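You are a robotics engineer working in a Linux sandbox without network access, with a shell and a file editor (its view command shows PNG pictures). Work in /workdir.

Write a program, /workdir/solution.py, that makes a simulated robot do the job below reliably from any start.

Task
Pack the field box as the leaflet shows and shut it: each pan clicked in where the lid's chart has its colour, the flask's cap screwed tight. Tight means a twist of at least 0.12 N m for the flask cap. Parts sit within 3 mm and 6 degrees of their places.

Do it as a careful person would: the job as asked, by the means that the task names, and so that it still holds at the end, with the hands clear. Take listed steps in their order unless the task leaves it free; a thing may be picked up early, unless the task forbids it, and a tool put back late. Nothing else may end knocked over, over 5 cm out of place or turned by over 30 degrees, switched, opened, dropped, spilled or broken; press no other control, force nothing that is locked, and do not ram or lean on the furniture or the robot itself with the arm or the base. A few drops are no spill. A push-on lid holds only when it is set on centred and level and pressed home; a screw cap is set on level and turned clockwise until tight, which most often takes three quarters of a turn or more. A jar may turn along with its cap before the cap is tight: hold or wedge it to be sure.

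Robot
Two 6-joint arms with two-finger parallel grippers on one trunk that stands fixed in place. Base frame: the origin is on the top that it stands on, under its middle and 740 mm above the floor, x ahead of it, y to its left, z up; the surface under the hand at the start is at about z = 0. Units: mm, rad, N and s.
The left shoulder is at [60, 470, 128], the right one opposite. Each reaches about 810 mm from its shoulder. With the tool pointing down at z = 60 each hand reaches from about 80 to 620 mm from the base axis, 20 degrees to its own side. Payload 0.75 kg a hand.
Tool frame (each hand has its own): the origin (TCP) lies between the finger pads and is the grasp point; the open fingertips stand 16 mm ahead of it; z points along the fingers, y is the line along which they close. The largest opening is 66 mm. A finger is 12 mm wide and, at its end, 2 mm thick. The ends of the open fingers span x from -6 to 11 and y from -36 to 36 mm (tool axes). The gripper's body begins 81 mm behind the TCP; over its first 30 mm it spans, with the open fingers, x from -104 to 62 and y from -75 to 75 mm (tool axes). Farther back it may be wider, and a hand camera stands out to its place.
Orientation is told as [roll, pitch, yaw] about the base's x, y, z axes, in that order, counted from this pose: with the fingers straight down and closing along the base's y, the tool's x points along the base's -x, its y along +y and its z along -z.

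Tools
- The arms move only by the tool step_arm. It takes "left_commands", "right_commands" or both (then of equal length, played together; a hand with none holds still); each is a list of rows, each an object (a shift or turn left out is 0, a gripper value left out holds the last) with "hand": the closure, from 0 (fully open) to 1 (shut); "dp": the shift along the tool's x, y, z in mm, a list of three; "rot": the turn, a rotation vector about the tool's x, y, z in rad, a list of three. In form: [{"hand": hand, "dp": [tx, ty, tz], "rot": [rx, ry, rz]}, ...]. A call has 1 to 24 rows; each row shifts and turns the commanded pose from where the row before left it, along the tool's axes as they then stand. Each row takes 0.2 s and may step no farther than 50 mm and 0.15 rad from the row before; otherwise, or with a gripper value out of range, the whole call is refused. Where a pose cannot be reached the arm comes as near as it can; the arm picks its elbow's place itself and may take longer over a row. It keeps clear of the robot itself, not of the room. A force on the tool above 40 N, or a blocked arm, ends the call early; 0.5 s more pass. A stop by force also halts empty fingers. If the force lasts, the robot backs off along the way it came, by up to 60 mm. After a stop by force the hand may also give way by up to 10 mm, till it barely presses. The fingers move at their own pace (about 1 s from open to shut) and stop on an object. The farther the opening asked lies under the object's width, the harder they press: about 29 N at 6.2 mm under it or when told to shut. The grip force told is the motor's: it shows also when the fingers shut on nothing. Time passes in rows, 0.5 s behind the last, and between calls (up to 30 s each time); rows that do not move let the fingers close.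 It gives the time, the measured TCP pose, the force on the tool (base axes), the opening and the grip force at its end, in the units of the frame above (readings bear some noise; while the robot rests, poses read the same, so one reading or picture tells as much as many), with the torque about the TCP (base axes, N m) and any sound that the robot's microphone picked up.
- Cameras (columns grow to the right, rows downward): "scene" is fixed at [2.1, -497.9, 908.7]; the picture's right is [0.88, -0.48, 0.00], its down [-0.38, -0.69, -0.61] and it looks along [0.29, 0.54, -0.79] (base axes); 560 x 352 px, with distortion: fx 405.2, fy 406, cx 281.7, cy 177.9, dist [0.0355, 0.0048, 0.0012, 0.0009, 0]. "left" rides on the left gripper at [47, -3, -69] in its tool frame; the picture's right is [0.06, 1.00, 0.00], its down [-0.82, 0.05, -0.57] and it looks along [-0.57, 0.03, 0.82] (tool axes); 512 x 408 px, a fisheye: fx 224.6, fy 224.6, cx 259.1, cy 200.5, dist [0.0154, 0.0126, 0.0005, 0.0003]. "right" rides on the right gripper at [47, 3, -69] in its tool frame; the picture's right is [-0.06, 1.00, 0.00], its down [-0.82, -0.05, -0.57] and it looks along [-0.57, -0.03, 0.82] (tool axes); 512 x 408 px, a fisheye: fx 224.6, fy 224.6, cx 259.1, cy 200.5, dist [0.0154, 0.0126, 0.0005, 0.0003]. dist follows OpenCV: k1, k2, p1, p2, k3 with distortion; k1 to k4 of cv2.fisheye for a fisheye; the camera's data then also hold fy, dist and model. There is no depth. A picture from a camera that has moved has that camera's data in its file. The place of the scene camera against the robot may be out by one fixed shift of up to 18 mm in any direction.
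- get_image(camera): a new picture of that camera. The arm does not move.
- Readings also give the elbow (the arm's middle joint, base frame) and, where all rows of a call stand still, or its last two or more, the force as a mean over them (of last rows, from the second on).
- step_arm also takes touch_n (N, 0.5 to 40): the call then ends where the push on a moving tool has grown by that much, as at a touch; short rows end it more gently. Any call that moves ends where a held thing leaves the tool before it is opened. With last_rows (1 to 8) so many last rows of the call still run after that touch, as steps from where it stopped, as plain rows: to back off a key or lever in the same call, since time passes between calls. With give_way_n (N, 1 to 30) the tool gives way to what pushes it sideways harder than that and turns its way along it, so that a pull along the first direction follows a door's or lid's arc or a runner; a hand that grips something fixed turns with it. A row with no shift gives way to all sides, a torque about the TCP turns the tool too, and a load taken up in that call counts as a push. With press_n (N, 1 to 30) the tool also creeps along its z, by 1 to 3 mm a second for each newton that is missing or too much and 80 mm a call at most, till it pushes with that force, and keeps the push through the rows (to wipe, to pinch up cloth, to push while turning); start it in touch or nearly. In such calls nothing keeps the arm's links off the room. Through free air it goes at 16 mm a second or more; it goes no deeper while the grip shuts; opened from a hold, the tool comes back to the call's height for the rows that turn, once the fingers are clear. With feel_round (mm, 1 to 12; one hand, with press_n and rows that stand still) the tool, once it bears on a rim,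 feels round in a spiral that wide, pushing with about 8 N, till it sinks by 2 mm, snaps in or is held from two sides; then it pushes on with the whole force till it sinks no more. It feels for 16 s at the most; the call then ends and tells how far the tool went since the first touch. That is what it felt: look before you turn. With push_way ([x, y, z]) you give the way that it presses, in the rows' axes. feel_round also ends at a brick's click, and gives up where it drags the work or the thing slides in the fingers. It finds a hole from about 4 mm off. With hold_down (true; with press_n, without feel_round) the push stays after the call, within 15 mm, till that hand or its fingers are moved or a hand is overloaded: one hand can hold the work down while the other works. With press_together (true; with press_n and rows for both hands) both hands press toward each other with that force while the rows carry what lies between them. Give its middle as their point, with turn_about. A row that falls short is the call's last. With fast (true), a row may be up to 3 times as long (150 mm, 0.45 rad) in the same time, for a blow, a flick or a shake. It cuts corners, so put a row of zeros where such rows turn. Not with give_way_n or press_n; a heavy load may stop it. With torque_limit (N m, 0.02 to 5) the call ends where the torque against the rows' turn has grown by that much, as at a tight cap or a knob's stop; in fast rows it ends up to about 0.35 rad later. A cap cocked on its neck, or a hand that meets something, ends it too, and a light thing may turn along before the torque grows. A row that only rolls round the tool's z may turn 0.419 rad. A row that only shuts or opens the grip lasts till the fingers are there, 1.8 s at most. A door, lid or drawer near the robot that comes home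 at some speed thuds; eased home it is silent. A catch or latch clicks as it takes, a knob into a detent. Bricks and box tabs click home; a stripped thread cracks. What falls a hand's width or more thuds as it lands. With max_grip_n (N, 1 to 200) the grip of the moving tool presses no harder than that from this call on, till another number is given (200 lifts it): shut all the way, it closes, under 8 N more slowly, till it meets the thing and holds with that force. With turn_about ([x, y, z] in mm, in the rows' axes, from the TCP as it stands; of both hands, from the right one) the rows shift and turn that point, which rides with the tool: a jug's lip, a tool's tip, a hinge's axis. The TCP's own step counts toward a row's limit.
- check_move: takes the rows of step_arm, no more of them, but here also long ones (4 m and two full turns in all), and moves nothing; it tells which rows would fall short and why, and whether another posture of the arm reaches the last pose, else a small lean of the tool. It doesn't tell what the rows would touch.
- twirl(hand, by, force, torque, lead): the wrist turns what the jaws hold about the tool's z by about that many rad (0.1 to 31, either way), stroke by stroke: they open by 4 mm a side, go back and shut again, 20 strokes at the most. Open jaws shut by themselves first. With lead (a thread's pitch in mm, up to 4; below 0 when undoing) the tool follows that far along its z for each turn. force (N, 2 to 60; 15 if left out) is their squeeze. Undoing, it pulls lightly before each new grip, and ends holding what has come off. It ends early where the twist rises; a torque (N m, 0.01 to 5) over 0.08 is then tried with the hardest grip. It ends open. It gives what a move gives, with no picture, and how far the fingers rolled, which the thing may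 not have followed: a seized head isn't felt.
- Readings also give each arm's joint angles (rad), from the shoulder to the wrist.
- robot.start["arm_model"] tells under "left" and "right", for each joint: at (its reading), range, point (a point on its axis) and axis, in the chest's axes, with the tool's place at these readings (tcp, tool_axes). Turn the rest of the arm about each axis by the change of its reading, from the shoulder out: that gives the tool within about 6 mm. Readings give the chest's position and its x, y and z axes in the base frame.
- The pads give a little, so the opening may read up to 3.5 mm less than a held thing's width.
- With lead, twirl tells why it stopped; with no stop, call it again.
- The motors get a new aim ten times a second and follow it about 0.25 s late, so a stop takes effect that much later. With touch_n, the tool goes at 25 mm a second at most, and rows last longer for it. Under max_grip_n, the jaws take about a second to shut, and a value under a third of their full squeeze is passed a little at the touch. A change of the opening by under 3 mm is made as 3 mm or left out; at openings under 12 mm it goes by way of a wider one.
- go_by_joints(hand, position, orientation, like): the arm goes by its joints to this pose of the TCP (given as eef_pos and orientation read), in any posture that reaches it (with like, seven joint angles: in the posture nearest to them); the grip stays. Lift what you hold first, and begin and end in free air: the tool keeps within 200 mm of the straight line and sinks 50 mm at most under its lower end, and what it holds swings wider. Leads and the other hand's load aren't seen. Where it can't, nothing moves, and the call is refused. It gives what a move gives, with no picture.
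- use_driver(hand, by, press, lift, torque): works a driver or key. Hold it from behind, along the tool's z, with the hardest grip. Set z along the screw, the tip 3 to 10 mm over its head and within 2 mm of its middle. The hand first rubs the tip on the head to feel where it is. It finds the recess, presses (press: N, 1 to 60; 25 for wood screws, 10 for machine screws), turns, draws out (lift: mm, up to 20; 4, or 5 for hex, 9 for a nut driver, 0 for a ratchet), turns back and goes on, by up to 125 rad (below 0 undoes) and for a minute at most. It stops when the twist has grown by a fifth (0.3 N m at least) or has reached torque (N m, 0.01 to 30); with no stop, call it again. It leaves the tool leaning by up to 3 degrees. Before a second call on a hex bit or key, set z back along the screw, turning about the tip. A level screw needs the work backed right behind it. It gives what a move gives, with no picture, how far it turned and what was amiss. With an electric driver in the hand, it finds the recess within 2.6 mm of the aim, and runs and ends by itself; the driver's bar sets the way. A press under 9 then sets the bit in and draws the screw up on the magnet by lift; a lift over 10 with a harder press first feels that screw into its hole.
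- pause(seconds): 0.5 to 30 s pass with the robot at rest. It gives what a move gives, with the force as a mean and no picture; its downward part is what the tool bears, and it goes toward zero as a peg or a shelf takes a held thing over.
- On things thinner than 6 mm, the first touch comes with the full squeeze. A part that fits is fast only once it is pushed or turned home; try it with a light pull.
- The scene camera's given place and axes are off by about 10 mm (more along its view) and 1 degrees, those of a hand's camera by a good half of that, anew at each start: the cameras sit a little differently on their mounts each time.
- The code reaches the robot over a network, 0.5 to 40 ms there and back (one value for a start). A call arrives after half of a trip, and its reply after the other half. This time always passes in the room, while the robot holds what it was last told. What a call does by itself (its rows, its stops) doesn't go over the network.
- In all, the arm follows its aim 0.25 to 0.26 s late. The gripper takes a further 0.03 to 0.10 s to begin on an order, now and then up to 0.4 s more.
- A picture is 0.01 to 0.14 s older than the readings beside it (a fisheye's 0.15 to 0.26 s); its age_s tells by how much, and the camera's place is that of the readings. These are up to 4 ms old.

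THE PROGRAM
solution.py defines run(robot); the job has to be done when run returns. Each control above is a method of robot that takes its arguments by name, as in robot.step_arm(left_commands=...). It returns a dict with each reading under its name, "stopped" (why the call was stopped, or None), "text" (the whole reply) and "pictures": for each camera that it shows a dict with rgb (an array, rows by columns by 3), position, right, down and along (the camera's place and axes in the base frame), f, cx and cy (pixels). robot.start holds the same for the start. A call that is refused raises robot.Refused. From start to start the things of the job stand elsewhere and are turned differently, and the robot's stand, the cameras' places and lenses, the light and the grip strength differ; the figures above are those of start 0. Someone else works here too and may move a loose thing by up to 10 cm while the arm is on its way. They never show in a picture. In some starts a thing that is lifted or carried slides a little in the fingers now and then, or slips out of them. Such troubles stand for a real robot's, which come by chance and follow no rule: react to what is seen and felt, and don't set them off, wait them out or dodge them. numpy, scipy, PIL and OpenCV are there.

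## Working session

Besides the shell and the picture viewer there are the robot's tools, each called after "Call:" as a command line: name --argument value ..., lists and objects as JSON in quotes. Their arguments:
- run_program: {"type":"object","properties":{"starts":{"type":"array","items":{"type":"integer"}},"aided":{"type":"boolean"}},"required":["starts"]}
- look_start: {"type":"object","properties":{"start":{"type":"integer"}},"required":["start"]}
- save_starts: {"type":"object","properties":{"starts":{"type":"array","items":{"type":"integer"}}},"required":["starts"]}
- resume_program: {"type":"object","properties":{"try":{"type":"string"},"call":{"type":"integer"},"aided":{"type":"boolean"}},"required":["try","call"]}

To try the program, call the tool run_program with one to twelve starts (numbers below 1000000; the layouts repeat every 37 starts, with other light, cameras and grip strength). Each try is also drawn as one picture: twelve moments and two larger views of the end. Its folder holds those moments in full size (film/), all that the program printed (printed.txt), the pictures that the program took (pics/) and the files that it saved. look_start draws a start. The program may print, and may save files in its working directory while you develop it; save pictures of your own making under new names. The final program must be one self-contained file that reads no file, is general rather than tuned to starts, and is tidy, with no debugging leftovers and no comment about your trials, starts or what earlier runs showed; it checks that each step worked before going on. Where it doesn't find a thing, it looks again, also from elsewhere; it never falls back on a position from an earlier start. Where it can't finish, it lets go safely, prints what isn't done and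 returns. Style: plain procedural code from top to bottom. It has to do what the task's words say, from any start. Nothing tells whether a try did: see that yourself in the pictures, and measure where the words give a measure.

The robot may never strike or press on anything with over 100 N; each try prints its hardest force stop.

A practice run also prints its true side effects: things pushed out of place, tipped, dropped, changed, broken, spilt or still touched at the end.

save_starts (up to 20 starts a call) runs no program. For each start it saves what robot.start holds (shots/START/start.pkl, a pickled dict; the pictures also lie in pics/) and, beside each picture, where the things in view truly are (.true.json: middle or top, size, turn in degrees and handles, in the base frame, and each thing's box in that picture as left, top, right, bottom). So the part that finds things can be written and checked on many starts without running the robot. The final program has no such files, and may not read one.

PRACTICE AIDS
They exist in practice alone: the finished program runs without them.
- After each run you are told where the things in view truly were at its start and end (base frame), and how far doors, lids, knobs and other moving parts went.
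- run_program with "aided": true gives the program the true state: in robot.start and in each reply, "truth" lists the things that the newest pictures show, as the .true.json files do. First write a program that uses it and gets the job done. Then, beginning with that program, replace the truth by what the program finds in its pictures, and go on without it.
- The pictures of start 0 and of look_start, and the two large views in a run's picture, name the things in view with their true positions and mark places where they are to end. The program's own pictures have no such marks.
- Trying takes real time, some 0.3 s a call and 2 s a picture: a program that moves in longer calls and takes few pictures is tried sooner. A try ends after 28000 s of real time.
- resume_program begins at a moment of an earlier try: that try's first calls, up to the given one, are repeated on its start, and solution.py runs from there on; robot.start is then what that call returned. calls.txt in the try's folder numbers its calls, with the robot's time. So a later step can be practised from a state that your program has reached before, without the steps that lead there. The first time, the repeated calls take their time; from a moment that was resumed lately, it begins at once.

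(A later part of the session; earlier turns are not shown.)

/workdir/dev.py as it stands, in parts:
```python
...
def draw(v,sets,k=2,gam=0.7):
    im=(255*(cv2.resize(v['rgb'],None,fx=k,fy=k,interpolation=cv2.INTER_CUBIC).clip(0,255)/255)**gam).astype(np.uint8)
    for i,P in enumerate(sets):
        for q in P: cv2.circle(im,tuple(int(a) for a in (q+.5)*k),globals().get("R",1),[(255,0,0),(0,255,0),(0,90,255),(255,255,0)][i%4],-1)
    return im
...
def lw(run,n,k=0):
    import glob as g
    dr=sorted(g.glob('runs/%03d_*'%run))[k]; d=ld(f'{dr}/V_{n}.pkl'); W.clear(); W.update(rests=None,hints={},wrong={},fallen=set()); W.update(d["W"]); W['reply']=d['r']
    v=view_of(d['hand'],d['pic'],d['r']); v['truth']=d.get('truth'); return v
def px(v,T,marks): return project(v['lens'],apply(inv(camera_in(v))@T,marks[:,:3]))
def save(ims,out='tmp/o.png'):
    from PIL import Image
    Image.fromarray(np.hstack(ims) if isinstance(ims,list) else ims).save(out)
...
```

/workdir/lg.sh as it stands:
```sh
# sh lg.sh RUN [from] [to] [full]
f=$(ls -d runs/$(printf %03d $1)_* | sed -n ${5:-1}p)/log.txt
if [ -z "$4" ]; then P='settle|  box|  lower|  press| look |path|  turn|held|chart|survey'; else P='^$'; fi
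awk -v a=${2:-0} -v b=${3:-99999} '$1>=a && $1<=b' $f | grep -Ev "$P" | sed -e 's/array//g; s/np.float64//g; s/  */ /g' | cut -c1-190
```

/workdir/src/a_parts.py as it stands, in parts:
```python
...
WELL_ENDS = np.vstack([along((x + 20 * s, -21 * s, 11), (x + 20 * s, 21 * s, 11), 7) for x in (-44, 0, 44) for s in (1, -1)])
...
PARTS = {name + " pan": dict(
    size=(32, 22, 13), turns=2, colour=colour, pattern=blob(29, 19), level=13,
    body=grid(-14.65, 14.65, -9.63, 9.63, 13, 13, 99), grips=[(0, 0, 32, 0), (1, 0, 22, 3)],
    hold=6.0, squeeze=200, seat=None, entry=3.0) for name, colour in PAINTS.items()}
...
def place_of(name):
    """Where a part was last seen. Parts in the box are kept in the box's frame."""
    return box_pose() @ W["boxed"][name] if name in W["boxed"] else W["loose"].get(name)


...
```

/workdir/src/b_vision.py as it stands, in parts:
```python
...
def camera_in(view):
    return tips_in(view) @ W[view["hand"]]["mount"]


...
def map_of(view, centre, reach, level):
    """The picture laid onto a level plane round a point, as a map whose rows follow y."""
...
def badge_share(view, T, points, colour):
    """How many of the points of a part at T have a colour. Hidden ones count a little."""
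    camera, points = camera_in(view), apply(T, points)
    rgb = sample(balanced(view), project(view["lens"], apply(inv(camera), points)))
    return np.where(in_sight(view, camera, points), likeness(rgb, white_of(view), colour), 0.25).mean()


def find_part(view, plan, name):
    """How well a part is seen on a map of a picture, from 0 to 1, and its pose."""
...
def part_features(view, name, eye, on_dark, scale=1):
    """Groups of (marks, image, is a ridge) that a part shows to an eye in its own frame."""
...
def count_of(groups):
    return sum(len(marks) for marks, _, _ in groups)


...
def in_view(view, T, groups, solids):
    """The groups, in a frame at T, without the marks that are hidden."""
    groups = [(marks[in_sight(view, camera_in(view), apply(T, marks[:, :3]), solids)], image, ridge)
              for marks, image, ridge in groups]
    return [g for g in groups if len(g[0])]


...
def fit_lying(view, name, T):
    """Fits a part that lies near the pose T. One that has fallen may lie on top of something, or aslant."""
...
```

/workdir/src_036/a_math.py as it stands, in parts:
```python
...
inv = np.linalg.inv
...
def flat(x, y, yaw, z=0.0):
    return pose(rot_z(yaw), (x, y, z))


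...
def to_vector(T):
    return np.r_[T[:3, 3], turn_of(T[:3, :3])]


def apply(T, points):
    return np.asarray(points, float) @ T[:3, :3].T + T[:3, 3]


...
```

Call:
run_program --starts '[11,25,7]' --aided true

```text
start 11: the program ran to its end; ended at 1073 s after 700 calls; force stops 0; side effects: none; picture: runs/038_start11/film.png
truly, at the start (base frame, mm): field box middle [253.0, 40.0, 16.0], turned 2.0 degrees; white gouache tube middle [366.0, 205.0, 12.0], turned -91.0 degrees; water flask middle [362.0, -197.0, 18.0], turned -92.0 degrees; pocket sponge middle [357.0, -347.0, 15.0], turned -87.0 degrees; pink eraser middle [370.0, 260.0, 12.0], turned -4.0 degrees; pocket brush middle [189.0, -267.0, 18.0], turned -92.0 degrees; mixing insert middle [264.0, -269.0, 10.0], turned -92.0 degrees; lemon pan middle [186.0, 255.0, 11.0], turned 91.0 degrees; tangerine pan middle [286.0, 265.0, 11.0], turned -90.0 degrees; vermilion pan middle [101.0, 260.0, 7.0], turned -148.0 degrees; opera pan middle [373.0, 316.0, 11.0], turned -100.0 degrees; mauve pan middle [293.0, 377.0, 11.0], turned -88.0 degrees; azure pan middle [283.0, 209.0, 11.0], turned -93.0 degrees; lagoon pan middle [209.0, 382.0, 11.0], turned -98.0 degrees; leaf green pan middle [289.0, 321.0, 11.0], turned -86.0 degrees; earth brown pan middle [377.0, 372.0, 11.0], turned -91.0 degrees
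truly, at the end (base frame, mm): field box middle [254.0, 43.0, 16.0], turned 3.0 degrees; white gouache tube middle [366.0, 205.0, 12.0], turned -91.0 degrees; water flask middle [356.0, 90.0, 19.0], turned -89.0 degrees; pocket sponge middle [359.0, 37.0, 16.0], turned -178.0 degrees; pink eraser middle [342.0, -7.0, 13.0], turned 3.0 degrees; pocket brush middle [214.0, -11.0, 15.0], turned 3.0 degrees; mixing insert middle [165.0, 55.0, 33.0], turned 2.0 degrees; lemon pan middle [153.0, 79.0, 12.0], turned 2.0 degrees; tangerine pan middle [180.0, 80.0, 12.0], turned -177.0 degrees; vermilion pan middle [207.0, 81.0, 12.0], turned 2.0 degrees; opera pan middle [234.0, 82.0, 12.0], turned -178.0 degrees; mauve pan middle [261.0, 84.0, 12.0], turned -177.0 degrees; azure pan middle [155.0, 29.0, 12.0], turned -178.0 degrees; lagoon pan middle [182.0, 30.0, 12.0], turned 2.0 degrees; leaf green pan middle [209.0, 31.0, 12.0], turned -177.0 degrees; earth brown pan middle [236.0, 32.0, 12.0], turned -177.0 degrees
vermilion pan: there is no free way for the left arm
tube: no arm can take the tube to its place
tube: no arm can take the tube to its place
tube: no arm can take the tube to its place
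tube: no arm can take the tube to its place
tube: no arm can take the tube to its place
tube: no arm can take the tube to its place
tube: no arm can take the tube to its place
tube: no arm can take the tube to its place
tube: no arm can take the tube to its place
brush: the fingers did not get round the brush
Not done: packing the tube, shutting the lid

start 25: the program ran to its end; ended at 1051 s after 699 calls; force stops 0; side effects: none; picture: runs/038_start25/film.png
truly, at the start (base frame, mm): field box middle [293.0, 95.0, 16.0], turned 5.0 degrees; white gouache tube middle [434.0, 278.0, 12.0], turned -85.0 degrees; water flask middle [425.0, -145.0, 18.0], turned -90.0 degrees; pocket sponge middle [425.0, -295.0, 15.0], turned -85.0 degrees; pink eraser middle [432.0, 333.0, 12.0], turned 2.0 degrees; pocket brush middle [255.0, -220.0, 18.0], turned -90.0 degrees; mixing insert middle [330.0, -220.0, 10.0], turned -90.0 degrees; lemon pan middle [287.0, 267.0, 11.0], turned -129.0 degrees; tangerine pan middle [348.0, 330.0, 11.0], turned -84.0 degrees; vermilion pan middle [273.0, 397.0, 11.0], turned 61.0 degrees; opera pan middle [430.0, 389.0, 11.0], turned -94.0 degrees; mauve pan middle [344.0, 442.0, 11.0], turned -82.0 degrees; azure pan middle [350.0, 274.0, 11.0], turned -87.0 degrees; lagoon pan middle [260.0, 438.0, 11.0], turned -92.0 degrees; leaf green pan middle [346.0, 386.0, 11.0], turned -80.0 degrees; earth brown pan middle [428.0, 445.0, 11.0], turned -85.0 degrees
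truly, at the end (base frame, mm): field box middle [295.0, 95.0, 16.0], turned 6.0 degrees; white gouache tube middle [349.0, 128.0, 13.0], turned 4.0 degrees; water flask middle [395.0, 147.0, 19.0], turned -86.0 degrees; pocket sponge middle [399.0, 93.0, 16.0], turned -175.0 degrees; pink eraser middle [385.0, 50.0, 13.0], turned 6.0 degrees; pocket brush middle [255.0, 39.0, 15.0], turned 6.0 degrees; mixing insert middle [248.0, 105.0, 24.0], turned 6.0 degrees; lemon pan middle [192.0, 125.0, 12.0], turned -175.0 degrees; tangerine pan middle [219.0, 128.0, 12.0], turned -174.0 degrees; vermilion pan middle [246.0, 130.0, 12.0], turned 6.0 degrees; opera pan middle [273.0, 133.0, 12.0], turned -175.0 degrees; mauve pan middle [299.0, 136.0, 12.0], turned -175.0 degrees; azure pan middle [197.0, 75.0, 12.0], turned -175.0 degrees; lagoon pan middle [224.0, 78.0, 12.0], turned -175.0 degrees; leaf green pan middle [251.0, 81.0, 12.0], turned -174.0 degrees; earth brown pan middle [277.0, 83.0, 12.0], turned -174.0 degrees
truly, parts that move: field box lid turns from 0 (shut) to 108 (open) degrees: 108 at the start, 108 to 108 on the way, 108 at the end
flask: the flask cannot be put in as it is held
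The box is packed and shut.

start 7: the program ran to its end; ended at 1051 s after 740 calls; force stops 0; side effects: none; picture: runs/038_start7/film.png
truly, at the start (base frame, mm): field box middle [228.0, 52.0, 16.0], turned 169.0 degrees; white gouache tube middle [384.0, 227.0, 12.0], turned -87.0 degrees; water flask middle [377.0, -156.0, 18.0], turned -99.0 degrees; pocket sponge middle [354.0, -305.0, 15.0], turned -94.0 degrees; pink eraser middle [384.0, 282.0, 12.0], turned 0.0 degrees; pocket brush middle [197.0, -204.0, 18.0], turned -99.0 degrees; mixing insert middle [271.0, -216.0, 10.0], turned -99.0 degrees; lemon pan middle [136.0, 227.0, 7.0], turned -25.0 degrees; tangerine pan middle [300.0, 282.0, 11.0], turned -86.0 degrees; vermilion pan middle [216.0, 293.0, 11.0], turned 138.0 degrees; opera pan middle [384.0, 338.0, 11.0], turned -96.0 degrees; mauve pan middle [300.0, 394.0, 11.0], turned -84.0 degrees; azure pan middle [300.0, 226.0, 11.0], turned -89.0 degrees; lagoon pan middle [216.0, 394.0, 11.0], turned -94.0 degrees; leaf green pan middle [300.0, 338.0, 11.0], turned -82.0 degrees; earth brown pan middle [384.0, 394.0, 11.0], turned -87.0 degrees
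truly, at the end (base frame, mm): field box middle [227.0, 71.0, 16.0], turned 172.0 degrees; white gouache tube middle [167.0, 53.0, 13.0], turned 172.0 degrees; water flask middle [118.0, 45.0, 19.0], turned -10.0 degrees; pocket sponge middle [125.0, 99.0, 16.0], turned -8.0 degrees; pink eraser middle [150.0, 138.0, 13.0], turned -8.0 degrees; pocket brush middle [279.0, 116.0, 16.0], turned 172.0 degrees; mixing insert middle [271.0, 50.0, 24.0], turned -8.0 degrees; lemon pan middle [320.0, 17.0, 12.0], turned -9.0 degrees; tangerine pan middle [293.0, 21.0, 12.0], turned 171.0 degrees; vermilion pan middle [266.0, 25.0, 12.0], turned 171.0 degrees; opera pan middle [239.0, 29.0, 12.0], turned 171.0 degrees; mauve pan middle [213.0, 33.0, 12.0], turned 171.0 degrees; azure pan middle [327.0, 66.0, 12.0], turned 172.0 degrees; lagoon pan middle [300.0, 70.0, 12.0], turned 172.0 degrees; leaf green pan middle [274.0, 74.0, 12.0], turned 172.0 degrees; earth brown pan middle [247.0, 78.0, 12.0], turned 172.0 degrees
black pan: the black pan is not where it was
The box is packed and shut.
```

View /workdir/runs/038_start25/film.png

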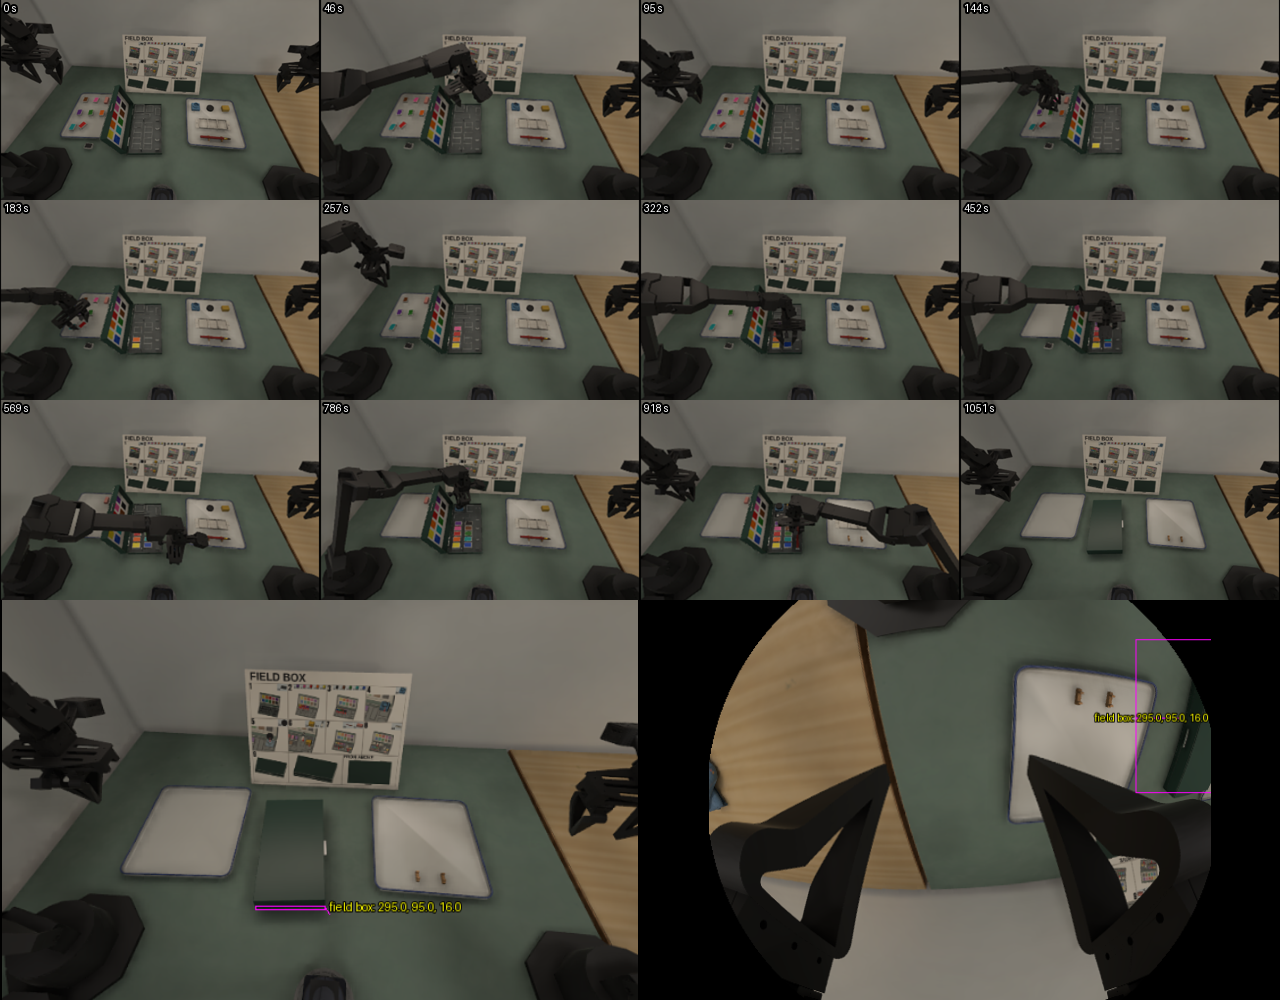

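```bash
cd /workdir; ls -d runs/038*; sh lg.sh 38 960 99999 full 2 | tail -60; cat runs/038_start25/printed.txt
```

```text
runs/038_start11
runs/038_start25
runs/038_start7
 985.4 settle [0.81 0.32 2.98 0.13 0.08 0.07] [ -4.46 -26.84 8.04] [ 5.95 14.16 7.63]
 985.4 look 117 right [231.16 104.29 41.47]
 985.4 held 0.96 [ 0. 0.01 -0.04 -0.23 0.08 -0.01]
 985.4 box 103 106 [-0.11 0.69 0.29 -0.49 -0.47 -0.24] None
 985.4 hover [-0.9 0.69 20.88 -0.35 -0.06 0.07] [24.24 0.06 2.32] ([249.0, 106.0, 45.0], 6.0, 1, [39.0, 52.0], ([-44.6 , 15.75, 45. ]))
 985.4 settle [ 0.93 -0.65 4.88 0.35 0.09 0.07] [ -4.46 -26.84 8.04] [ 5.95 14.16 7.63]
 986.6 settle [ 0.75 0.28 -2.55 0.15 0.36 0.04] [ -4.46 -30.27 11.35] [ 5.95 12.01 7.63]
 987.6 settle [ 0.8 -0.87 4.57 0.03 0.52 0.03] [ -4.46 -32.44 21.74] [ 5.95 13.37 7.63]
 988.5 settle [ 1.04 0.37 -1.03 0.06 0.07 0.08] [ -3.63 -30.06 15.67] [ 5.95 14.86 7.63]
 989.5 settle [ 0.55 0.52 -2.56 -0.28 -0.59 0.01] [ -3.63 -33.61 19.65] [ 5.95 14.86 7.63]
 990.4 settle [-0.23 -1.04 -2.9 -0.7 -0.34 -0.06] [ -3.63 -36.01 20.72] [ 5.95 16.36 7.63]
 991.4 settle [-0.1 -0.32 -0.24 -0.46 -0.44 0.04] [ -3.63 -37.29 22.89] [ 5.95 17.16 7.63]
 992.5 lower [ 0.66 1.8 11.15 0.11 -0.56 -0.1 ] [-0.17 -0.1 3.73]
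 993.4 look 118 right [231.39 107.75 32.73]
 993.4 held 0.98 [ 0.04 0.06 -0.04 0.32 -0.18 0.04]
 993.4 box 119 122 [-0.24 -0.09 0.04 0.18 -0.43 -0.09] None
 993.4 hover [-1.15 -3.31 12.54 -0.06 0.39 0.1 ] [24.21 -0. 2.29] ([249.0, 109.0, 36.0], 6.0, 1, [31.0, 42.0], ([-44.28, 18.73, 36. ]))
 994.8 look 119 right [231.76 107.7 37.31]
 994.8 held 0.96 [-0.04 -0.08 0.1 -0.15 0.11 -0.05]
 994.8 box 112 114 [-0.03 -0. 0.17 -0.16 0.08 -0.22] None
 994.8 hover [-1.74 -3.26 17.16 0.04 0.49 0.14] [24.24 0.09 2.23] ([250.0, 109.0, 41.0], 6.0, 1, [35.0, 47.0], ([-43.29, 18.63, 41. ]))
 994.8 settle [ 1.45 3.39 1.16 0.01 -0.49 0.14] [ -3.63 -37.29 22.89] [ 5.95 17.16 7.63]
 996.0 settle [ 3.63 -1.55 -0.42 0.24 0.16 -0.53] [ -0.55 -33.23 14.59] [ 4.02 14.62 4.8 ]
 997.0 settle [ 0.07 0.85 3.52 0.5 -0.33 -0.08] [ -0.93 -33.23 18.17] [ 3.78 14.62 4.8 ]
 997.9 settle [ 0.61 0.19 0.66 0.23 -0.47 -0.02] [ -0.93 -31.43 15.23] [ 3.78 15.74 4.8 ]
 999.1 lower [-0.14 1.57 11.29 0.27 -0.29 0.1 ] [-0.05 -1.05 1.25]
1000.2 lower [ 0.85 -0.95 5.14 -0.52 -0.3 -0.05] [-0.57 -1.42 0.67]
1001.4 lower [ 0.17 -0.61 -0.9 -0.82 -0.04 0.02] [-2.26 -9.26 1.3 ]
1002.3 look 120 right [230.17 103.76 22.06]
1002.3 held 0.96 [-0. 0.02 0.17 0.08 0.45 -0. ]
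1002.3 box 83 86 [ 0.12 -0.46 -0.18 -0.63 0.25 -0.15] None
1002.3 hover [ 0.09 0.12 2.1 1.12 0.34 -0.09] [24.23 0.08 2.25] ([248.0, 105.0, 26.0], 6.0, 2, [20.0, 33.0], ([-45.7 , 14.86, 26. ]))
1007.0 look 121 right [231.84 74.24 73.09]
1007.0 box 157 157 [ 0.01 0.35 -0.14 0.1 -0.31 0.12] None
1007.0 after insert 1.00 [-0.02 -0.02 -0.24 -1.24 0.31 -0.02] ([248.0, 105.0, 24.0], 6.0, 0, [18.0, 29.0], ([-45.7 , 14.86, 24. ]))
1007.0 ===== lid
1008.4 path 0 20.00 [20. 20.]
1017.4 path 0 20.00 [20. 20.]
1020.6 look 122 left [339.78 65.48 177.33]
1020.6 box 101 109 [-0.48 -0.32 -0.67 -0.27 -0.55 0.45] None
1020.6 after flask 0.82 [ 1.29 0.34 -0.03 -0.02 -0.32 -0.49] ([395.0, 147.0, 19.0], -86.0, 0, [5.0, 32.0], ([104.89, 41.26, 19. ]))
1020.6 after sponge 0.87 [-1.08 0.39 -0.59 0.08 0.04 -0.07] ([399.0, 93.0, 16.0], -175.0, 0, [5.0, 27.0], ([103.22, -12.86, 16. ]))
1020.6 after tube 1.00 [ 1.27 0.26 -0.46 0.65 -0.04 0.22] ([349.0, 128.0, 13.0], 4.0, 5, [4.0, 22.0], ([57.15, 27.17, 13. ]))
1020.6 after brush 0.99 [-1.26 0.21 -0.7 -0.09 -0.72 0.2 ] ([255.0, 39.0, 15.0], 6.0, 7, [9.0, 22.0], ([-45.63, -51.51, 15. ]))
1020.6 after eraser 0.98 [ 1.48 -0.86 -1.49 -1.76 -0.1 -0.22] ([385.0, 50.0, 13.0], 6.0, 0, [5.0, 21.0], ([ 84.8 , -54.16, 13. ]))
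1020.6 after insert 0.98 [-0.07 0.03 -0.18 -0.2 0.33 -0.04] ([248.0, 105.0, 24.0], 6.0, 0, [18.0, 29.0], ([-45.7 , 14.86, 24. ]))
1020.6 push ((1.309842129129844), 'left', (0, (0.0), (0.0)))
1020.6 path 0 20.00 [20. 20.]
1022.7 look 123 left [301.13 75.75 181.71]
1022.7 box 165 166 [-0.49 -0.02 -1.49 0.47 -0.76 -0.19] None
1022.7 push ((1.309842129129861), 'left', (0, (0.0), (0.0)))
1025.0 path 13 5.10 [20. 20.]
1037.0 step ['heard: click'] None
1040.1 lower [-0.48 0.44 14.99 0.09 -0.08 0.16] [-2.45 4.08 0.37]
1041.2 lower [ 0.23 -0.47 9.4 0.04 -0.2 0.21] [0.15 0.06 1.68]
1042.4 lower [-0.02 0.15 6.35 0.43 -0.04 0.09] [-2.14 3.93 8.12]
1043.5 press [ 0. 0.02 -0. 0.01 -0.01 -0.29] [-1.96 2.53 10.26]
1044.7 press [ 0.1 0.01 -0. 0. -0.01 -0.17] [-2.31 3.49 13.94]
1045.6 lid 0.24 ['heard: click']
1047.0 path 0 20.00 [20. 20.]
flask: the flask cannot be put in as it is held
The box is packed and shut.
```

```bash
cd /workdir && sh lg.sh 38 0 99999 "" 1 | cut -c1-170 | grep -E "=====|TROUBLE|plan|search|after (tube|insert|brush)" | head -80
```

```text
 80.5 search vermilion pan 0.96 [ 96.92 263.23 -0.03 0. 0. 121.75] ([101.0, 260.0, 7.0], -148.0, 0, [0.0, 13.0], ([-144.23, 225.17, 7. ]))
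 80.5 ===== lemon pan
 80.5 plan lemon pan 1.12 1.12 ('left', 2) [ 0. 3.45 6.09 2.13 -2.13 0.19] None
 126.1 ===== tangerine pan
 126.1 plan tangerine pan 0.45 0.45 ('left', 1) [-0. -3.5 6. 2.22 2.22 0. ] None
 166.2 ===== vermilion pan
 166.2 plan vermilion pan 1.22 1.22 ('left', 1) [-0. -3.5 6. 2.22 2.22 0. ] None
 186.7 TROUBLE vermilion pan there is no free way for the left arm
 231.7 plan vermilion pan 0.60 0.60 ('left', 0) [ 0. 3.5 6. 2.22 -2.22 -0. ] None
 264.9 ===== opera pan
 264.9 plan opera pan 0.25 0.25 ('left', 1) [-0. -3.5 6. 2.22 2.22 0. ] None
 305.5 ===== mauve pan
 305.5 plan mauve pan 0.31 0.31 ('left', 0) [ 0. 3.5 6. 2.22 -2.22 -0. ] None
 349.9 ===== azure pan
 349.9 plan azure pan 4.60 4.60 ('left', 23) [-0. -3.03 6.25 -1.93 -1.93 -0.52] None
 385.2 ===== lagoon pan
 385.2 plan lagoon pan 3.87 3.87 ('left', 6) [ 0. 3.29 6.17 2.03 -2.03 0.36] None
 430.1 ===== leaf green pan
 430.1 plan leaf green pan 0.14 0.14 ('left', 0) [ 0. 3.5 6. 2.22 -2.22 -0. ] None
 474.9 ===== earth brown pan
 474.9 plan earth brown pan 0.09 0.09 ('left', 0) [ 0. 3.5 6. 2.22 -2.22 -0. ] None
 517.1 ===== black pan
 517.1 plan black pan 0.41 0.41 ('left', 1) [-0. -3.5 6. 2.22 2.22 0. ] None
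 560.1 ===== flask
 560.1 plan flask 6.25 6.25 ('right', 13) [-0. -3.29 7.67 -2.03 -2.03 -0.36] None
 598.5 ===== cap
 598.5 plan cap 2.46 2.46 ('right', 58) [ 2.85 1.64 6.07 -0.73 2.71 0.13] None
 786.5 ===== sponge
 786.5 plan sponge 1.53 1.53 ('right', 5) [-0. -3.45 9.09 -2.13 -2.13 -0.19] None
 827.1 ===== tube
 827.1 plan tube 20.03 inf ('left', 153) [25.71 0.31 5.93 2.84 -0.07 -0.5 ] [180. -60. 0.]
 843.8 plan tube inf inf () None inf
 843.8 TROUBLE tube no arm can take the tube to its place
 850.3 plan tube inf inf () None inf
 850.3 TROUBLE tube no arm can take the tube to its place
 854.6 plan tube inf inf () None inf
 854.6 TROUBLE tube no arm can take the tube to its place
 859.9 plan tube inf inf () None inf
 859.9 TROUBLE tube no arm can take the tube to its place
 865.4 plan tube inf inf () None inf
 865.4 TROUBLE tube no arm can take the tube to its place
 870.6 plan tube inf inf () None inf
 870.6 TROUBLE tube no arm can take the tube to its place
 875.8 plan tube inf inf () None inf
 875.8 TROUBLE tube no arm can take the tube to its place
 881.7 plan tube inf inf () None inf
 881.7 TROUBLE tube no arm can take the tube to its place
 887.0 plan tube inf inf () None inf
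 887.0 TROUBLE tube no arm can take the tube to its place
 892.4 ===== brush
 892.4 plan brush 0.21 0.21 ('right', 0) [3.5 0. 1.5 0. 3.14 0. ] None
 909.5 TROUBLE brush the fingers did not get round the brush
 912.8 plan brush 0.21 0.21 ('right', 1) [-3.5 0. 1.5 3.14 -0. 0. ] None
 955.1 after brush 1.00 [ 0.83 -0.26 -2.62 0.67 0.43 -0.11] ([214.0, -11.0, 15.0], 3.0, 11, [9.0, 22.0], ([-42.77, -51.83, 15. ]))
 955.1 ===== eraser
 955.1 plan eraser 0.75 0.75 ('left', 4) [ 0. 3.45 7.09 2.13 -2.13 0.19] None
1000.5 ===== insert
1000.5 plan insert 0.62 0.62 ('right', 0) [3.5 0. 3. 0. 3.14 0. ] None
1015.8 plan insert 0.60 0.60 ('right', 0) [3.5 0. 3. 0. 3.14 0. ] None
1021.1 plan insert 0.62 0.62 ('right', 0) [3.5 0. 3. 0. 3.14 0. ] None
1055.3 after insert 0.46 [ 0.35 -0.33 1.68 1.32 -0.57 1.08] ([165.0, 55.0, 33.0], 2.0, 7, [18.0, 48.0], ([-88.25, 16.64, 33. ]))
1055.3 ===== lid
1068.8 after brush 0.99 [ 0.7 -1.07 -1.63 -0.05 -1.3 0.34] ([214.0, -11.0, 15.0], 3.0, 12, [9.0, 22.0], ([-42.77, -51.83, 15. ]))
1068.8 after insert 0.60 [ 0.79 -0.57 0.34 0.74 -0.44 0.27] ([165.0, 55.0, 33.0], 2.0, 7, [18.0, 48.0], ([-88.25, 16.64, 33. ]))
```

View /workdir/runs/038_start11/film.png

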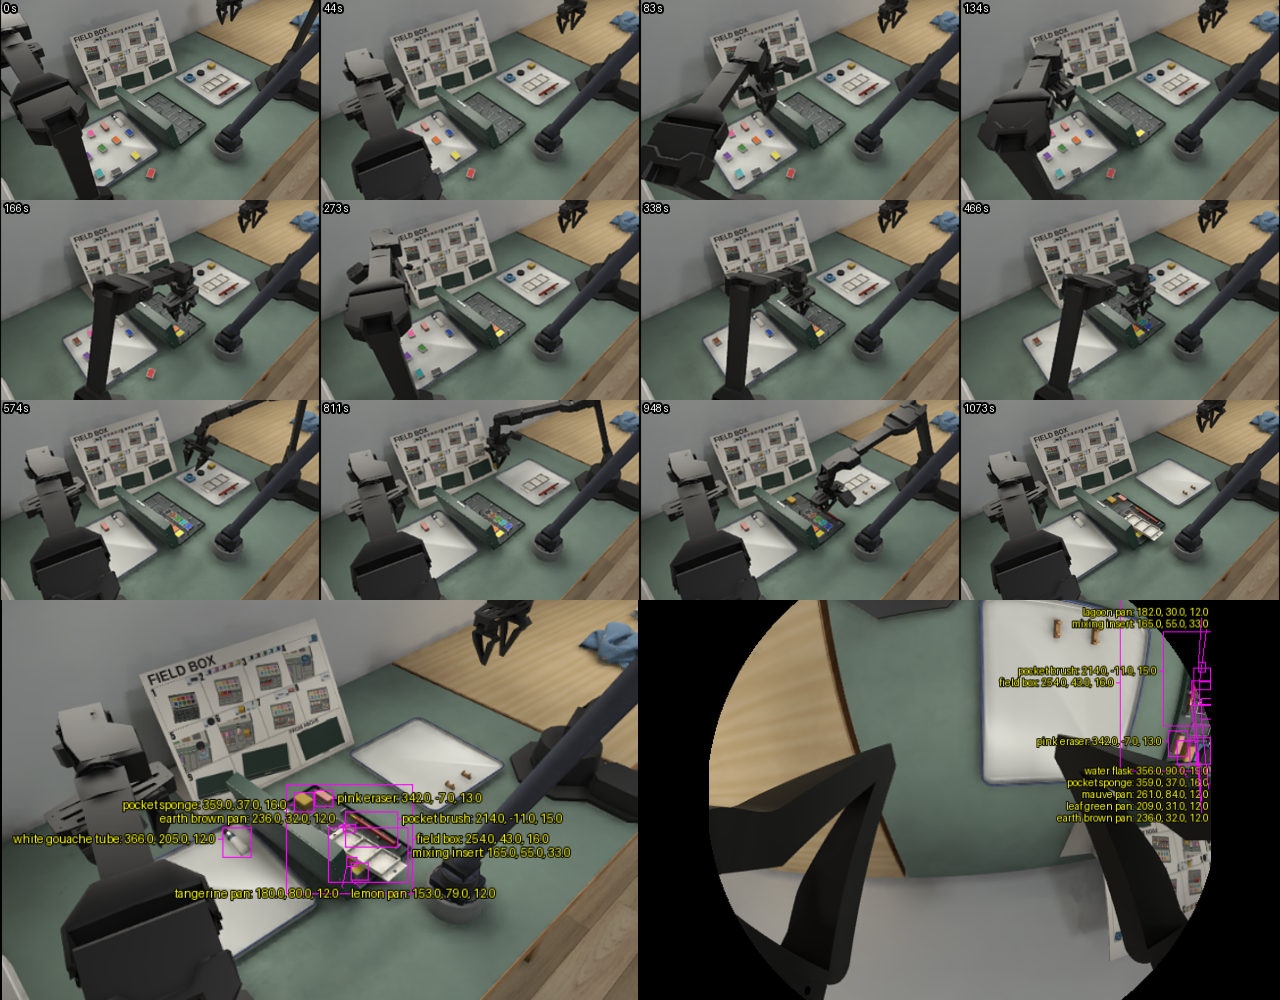

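```bash
cd /workdir && sh lg.sh 38 826 846 full 1 | cut -c1-200; echo; sh lg.sh 38 1000 1056 full 1 | grep -v settle | cut -c1-200; cat dev.py; cat plancheck.py
```

```text
 827.1 look 91 right [359.78 40.88 72.44]
 827.1 box 179 192 [-0.2 0.25 -0.18 -0.18 -0.97 0.01] None
 827.1 after sponge 0.96 [-0.27 0.98 -1.16 0.6 0.13 -0.96] ([359.0, 37.0, 16.0], -178.0, 0, [5.0, 27.0], ([104.54, -11.49, 16. ]))
 827.1 ===== tube
 827.1 plan tube 20.03 inf ('left', 153) [25.71 0.31 5.93 2.84 -0.07 -0.5 ] [180. -60. 0.]
 827.1 path 0 20.00 [20. 20.]
 837.2 path 0 1.45 [20. 16.29]
 843.8 look 92 left [390.4 245.88 52.33]
 843.8 seen tube 0.88 (([ 3.74, -3.07, -1.42]), (0.0)) ([366.0, 205.0, 12.0], -91.0, 5, [3.0, 21.0], ([120.32, 155.92, 12. ]))
 843.8 plan tube inf inf () None inf
 843.8 TROUBLE tube no arm can take the tube to its place

1000.5 look 106 left [343.57 -2.17 64.01]
1000.5 box 125 135 [ 0.17 0.24 0.3 1.38 -0.38 0.47] None
1000.5 after eraser 0.98 [ 0.43 -0.47 -0.1 -1.43 -0.05 0.18] ([342.0, -7.0, 13.0], 3.0, 0, [5.0, 21.0], ([ 85.26, -54.54, 13. ]))
1000.5 ===== insert
1000.5 plan insert 0.62 0.62 ('right', 0) [3.5 0. 3. 0. 3.14 0. ] None
1000.5 path 7 5.56 [20. 20.]
1011.6 path 0 20.00 [20. 20.]
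1015.8 look 107 right [ 262.3 -262.83 59.58]
1015.8 seen insert 0.98 (([ 0. , -46.93, -1.01]), (0.0)) ([264.0, -269.0, 10.0], -92.0, 0, [4.0, 15.0], ([ -6.34, -312.1 , 10. ]))
1015.8 plan insert 0.60 0.60 ('right', 0) [3.5 0. 3. 0. 3.14 0. ] None
1019.7 path 0 20.27 [20. 20.]
1021.1 look 108 right [ 265.7 -309.05 66.48]
1021.1 seen insert 0.95 (([ 1.2 , 44. , 0.39]), (0.0)) ([264.0, -269.0, 10.0], -92.0, 0, [4.0, 15.0], ([ -6.34, -312.1 , 10. ]))
1021.1 plan insert 0.62 0.62 ('right', 0) [3.5 0. 3. 0. 3.14 0. ] None
1024.9 path 0 20.26 [20. 20.]
1026.3 look 109 right [ 264.14 -264.73 59.76]
1026.3 seen insert 0.99 (([ -1.25, -44.12, -0.26]), (0.0)) ([264.0, -269.0, 10.0], -92.0, 0, [4.0, 15.0], ([ -6.34, -312.1 , 10. ]))
1033.4 closed 51.10 27.60
1035.2 path 0 8.51 [20. 20.]
1038.4 look 110 right [280.36 -73.95 97.28]
1038.4 box 109 115 [ 0.09 1.15 0.23 -0.78 0.39 0.11] None
1038.4 path 0 8.80 [20. 20.]
1041.4 look 111 right [201.56 58.06 77.88]
1041.4 held 0.77 [-0.38 -0.23 1.03 -0.26 0.26 0.62]
1041.4 box 54 56 [-0.12 0.32 -0.5 -0.6 0.15 0.18] None
1045.6 look 112 right [203.08 58.47 39.29]
1045.6 held 0.68 [ 0.29 0.16 -0.45 -0.17 -0.7 -0.22]
1045.6 box 79 82 [-0.06 -0.45 0.62 -0.67 0.6 -0.13] None
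1045.6 hover [ 0.44 -0.55 17.53 -0.11 -0.64 -0.32] [3.63 0.02 3.27] ([163.0, 54.0, 42.0], 2.0, 0, [36.0, 49.0], ([-90.3 , 15.75, 42. ]))
1047.0 lower [ 1.22 1.26 11.51 0. 0.29 0.05] [-0.41 -1.08 1.19]
1048.1 lower [ 0.68 1.28 9.85 -0.03 0.74 -0.07] [-0.18 -1.33 3.28]
1049.2 lower [ 1.15 0.6 3.78 0. -0. -0.26] [1.37 7.27 1.63]
1050.3 lower [ 0.32 0.65 2.62 -0.01 0.39 0.03] [0.84 1.53 6. ]
1051.3 look 113 right [203.79 58.63 25.55]
1051.3 held 0.68 [-0.91 -0.07 2.34 -0.28 -1.36 -0.2 ]
1051.3 box 122 123 [-0.12 0.34 -0.11 -1.95 0.32 0.14] None
1051.3 hover [-1.12 0.04 6.66 0.02 -1.8 -0.14] [4.55 0.1 0.83] ([165.0, 55.0, 33.0], 2.0, 7, [19.0, 48.0], ([-88.25, 16.64, 33. ]))
1055.3 look 114 right [204.62 60.04 79.35]
1055.3 box 144 147 [-0.26 0.2 -0.72 -1.44 0.51 0.22] None
1055.3 after insert 0.46 [ 0.35 -0.33 1.68 1.32 -0.57 1.08] ([165.0, 55.0, 33.0], 2.0, 7, [18.0, 48.0], ([-88.25, 16.64, 33. ]))
1055.3 ===== lid
import sys,pickle,glob,time,types
for f in sorted(glob.glob('src/[a-h]_*.py')): exec(compile(open(f).read(),f,'exec'))
from sheet import sheet,plot
np.set_printoptions(precision=2,suppress=True,linewidth=200)
ld=lambda f:pickle.load(open(f,'rb'))
def lv(f):
    d=ld(f); v=view_of(d['hand'],d['pic'],d['r']); v['truth']=d.get('truth'); v['r']=d['r']; return v
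def fresh(n):
    st=ld(f'shots/{n%37}/start.pkl'); W.clear()
    W.update(robot=types.SimpleNamespace(start=st),reply=st,state=np.zeros(21),spread=np.diag(np.r_[ARM_SPREAD,ARM_SPREAD,1,1,1]**2),left={"held":None},right={"held":None},lid=None,boxed={},loose={},trays=[],rests=None,hints={},wrong={},fallen=set(),failed={},sounds=[],seats={n:p["seat"] for n,p in PARTS.items()})
    return st
def draw(v,sets,k=2,gam=0.7):
    im=(255*(cv2.resize(v['rgb'],None,fx=k,fy=k,interpolation=cv2.INTER_CUBIC).clip(0,255)/255)**gam).astype(np.uint8)
    for i,P in enumerate(sets):
        for q in P: cv2.circle(im,tuple(int(a) for a in (q+.5)*k),globals().get("R",1),[(255,0,0),(0,255,0),(0,90,255),(255,255,0)][i%4],-1)
    return im
def note(*a): print(*a)
def lw(run,n,k=0):
    import glob as g
    dr=sorted(g.glob('runs/%03d_*'%run))[k]; d=ld(f'{dr}/V_{n}.pkl'); W.clear(); W.update(rests=None,hints={},wrong={},fallen=set()); W.update(d["W"]); W['reply']=d['r']
    v=view_of(d['hand'],d['pic'],d['r']); v['truth']=d.get('truth'); return v
def px(v,T,marks): return project(v['lens'],apply(inv(camera_in(v))@T,marks[:,:3]))
def save(ims,out='tmp/o.png'):
    from PIL import Image
    Image.fromarray(np.hstack(ims) if isinstance(ims,list) else ims).save(out)
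DEG=[1,1,1,57.3,57.3,57.3]
def truth(name): return None
exec(open('dev.py').read())
import json,glob
NAMES={'white gouache tube':'tube','water flask':'flask','pocket sponge':'sponge','pink eraser':'eraser','pocket brush':'brush','mixing insert':'insert'}
def setup(n):
    fresh(n); th={}
    for f in glob.glob(f'shots/{n}/pics/*.true.json'):
        for t in json.load(open(f))['things']: th[NAMES.get(t['name'],t['name'])]=t
    b=th.pop('field box'); W['state'][18:]=*b['centre'][:2],np.radians(b['yaw']); W['lid']=LID_OPEN
    for k,t in th.items():
        if k in PARTS: W['loose'][k]=flat(*t['centre'][:2],np.radians(t['yaw'])+(PI/2 if k in PANS or k=='tube' else 0),t['foot_top_z'][0])
    on=[T[:2,3] for k,T in W['loose'].items() if k in PANS+['tube','eraser'] and T[2,3]>2]
    c=(np.min(on,0)+np.max(on,0))/2; c[0]=np.max(on,0)[0]-84
    W['trays']=[flat(*c,0)]
    r=[W['loose'][k][:2,3] for k in ('flask','sponge','insert','brush') if k in W['loose']]
    W['trays'].append(flat(*(np.mean(r,0)+[-8,0]),0))
    if 'sponge' in W['loose'] and 'flask' in W['loose']: W['loose']['cap']=flat(*(W['loose']['sponge']+W['loose']['flask'])[:2,3]/2,0,4)
    W['rests']=W['loose'].get('brush')
    W['seats'].update(zip(PANS,PAN_SOCKETS)); W['seats']['cap']=raised(W['seats']['flask'],CAP_ON)
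LAST={}
def note(*a): LAST[a[0]]=a
if __name__=='__main__':
  for n in map(int,sys.argv[1:]):
    setup(n); out=[]; t0=time.time()
    for name in PANS+["flask","cap","sponge","tube","brush","eraser","insert"]:
        s=''
        if name in W['loose']:
          try:
            for i in range(3):
                h,index,spot=plan_move(name)
                s+='%s%.0f'%(h[0],LAST['plan'][2])
                if spot is None: break
                W['loose'][name]=spot; s+='>'
          except Trouble as e: s+='XX'
          del W['loose'][name]
        else: s='-'
        W['boxed'][name]=W['seats'][name]
        if name=='cap':
            try: h,lean,yaws=plan_strokes(); s+='[%s %.0f %d c%.0f]'%(h[0],np.degrees(lean),10*(len(yaws)-1),LAST['strokes'][1][0])
            except Trouble: s+='[XX]'
        out.append(s if name in PANS else name[:2]+':'+s)
    try: h,t=plan_push(); out.append('lid %s u%d y%.0f l%.0f c%.0f'%(h[0],t[0],np.degrees(t[1]),np.degrees(t[2]),LAST['push'][1][0]))
    except Trouble: out.append('lid XX')
    print(n,'%4.0f'%np.degrees(W['state'][20]),' '.join(out),'%.0fs'%(time.time()-t0),flush=True)
```

```bash
cd /workdir && cat > tmp/a.py <<'E'
exec(open('dev.py').read())
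note=lambda *a:None
ims=[]
for n in (107,108,109):
    v=lw(38,n,0)
    t=[x for x in v['truth'] if 'insert' in x['name']][0]
    T=flat(*t['centre'][:2],np.radians(t['yaw']),4)
    T0=place_of('insert')
    plan=map_of(v,T0[:3,3],35+81,T0[2,3]+11)
    q,F=find_part(v,plan,'insert')
    print(n,q,to_vector(F)[:3],to_vector(T)[:3])
    sets=[]
    for s in (0,44,-44):
        X,share=fit_lying(v,'insert',F@flat(s,0,0))
        g=part_features(v,'insert',apply(inv(X),camera_in(v)[:3,3]),False)
        print('   ',s,X[:3,3],share,badge_share(v,X,*PARTS['insert']['badge']),count_of(g),count_of(in_view(v,X,g,[])))
    sets=[px(v,F,PARTS['insert']['ridges']),px(v,F,WELL_ENDS)]
    ims.append(draw(v,sets,k=1,gam=1))
save(ims)
E
python tmp/a.py
```

```text
107 0.9844444444444445 [ 263.11 -311.59    3.  ] [ 264. -269.    4.]
    0 [ 263.11 -311.59    2.97] 0.9777777777777777 0.5534714 70 45
    44 [ 264.35 -267.64    3.08] 0.9253731343283582 0.7747076 70 67
    -44 [ 261.93 -355.51    2.97] 0.75 0.42911142 70 21
108 0.95 [ 264.32 -267.58    3.38] [ 264. -269.    4.]
    0 [ 264.31 -267.58    3.37] 0.9285714285714286 0.8312732 70 70
    44 [ 265.53 -223.73    3.36] 0.6142857142857143 0.87275 70 70
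    -44 [ 263.09 -311.55    3.43] 0.6714285714285714 0.8674445 70 70
109 0.9851063829787234 [ 263.07 -311.7     3.12] [ 264. -269.    4.]
    0 [ 263.07 -311.7     3.1 ] 0.9787234042553191 0.5573816 70 47
    44 [ 264.31 -267.72    3.14] 0.9571428571428572 0.75474006 70 70
    -44 [ 261.82 -355.61    3.14] 0.8214285714285714 0.42269045 70 23
```

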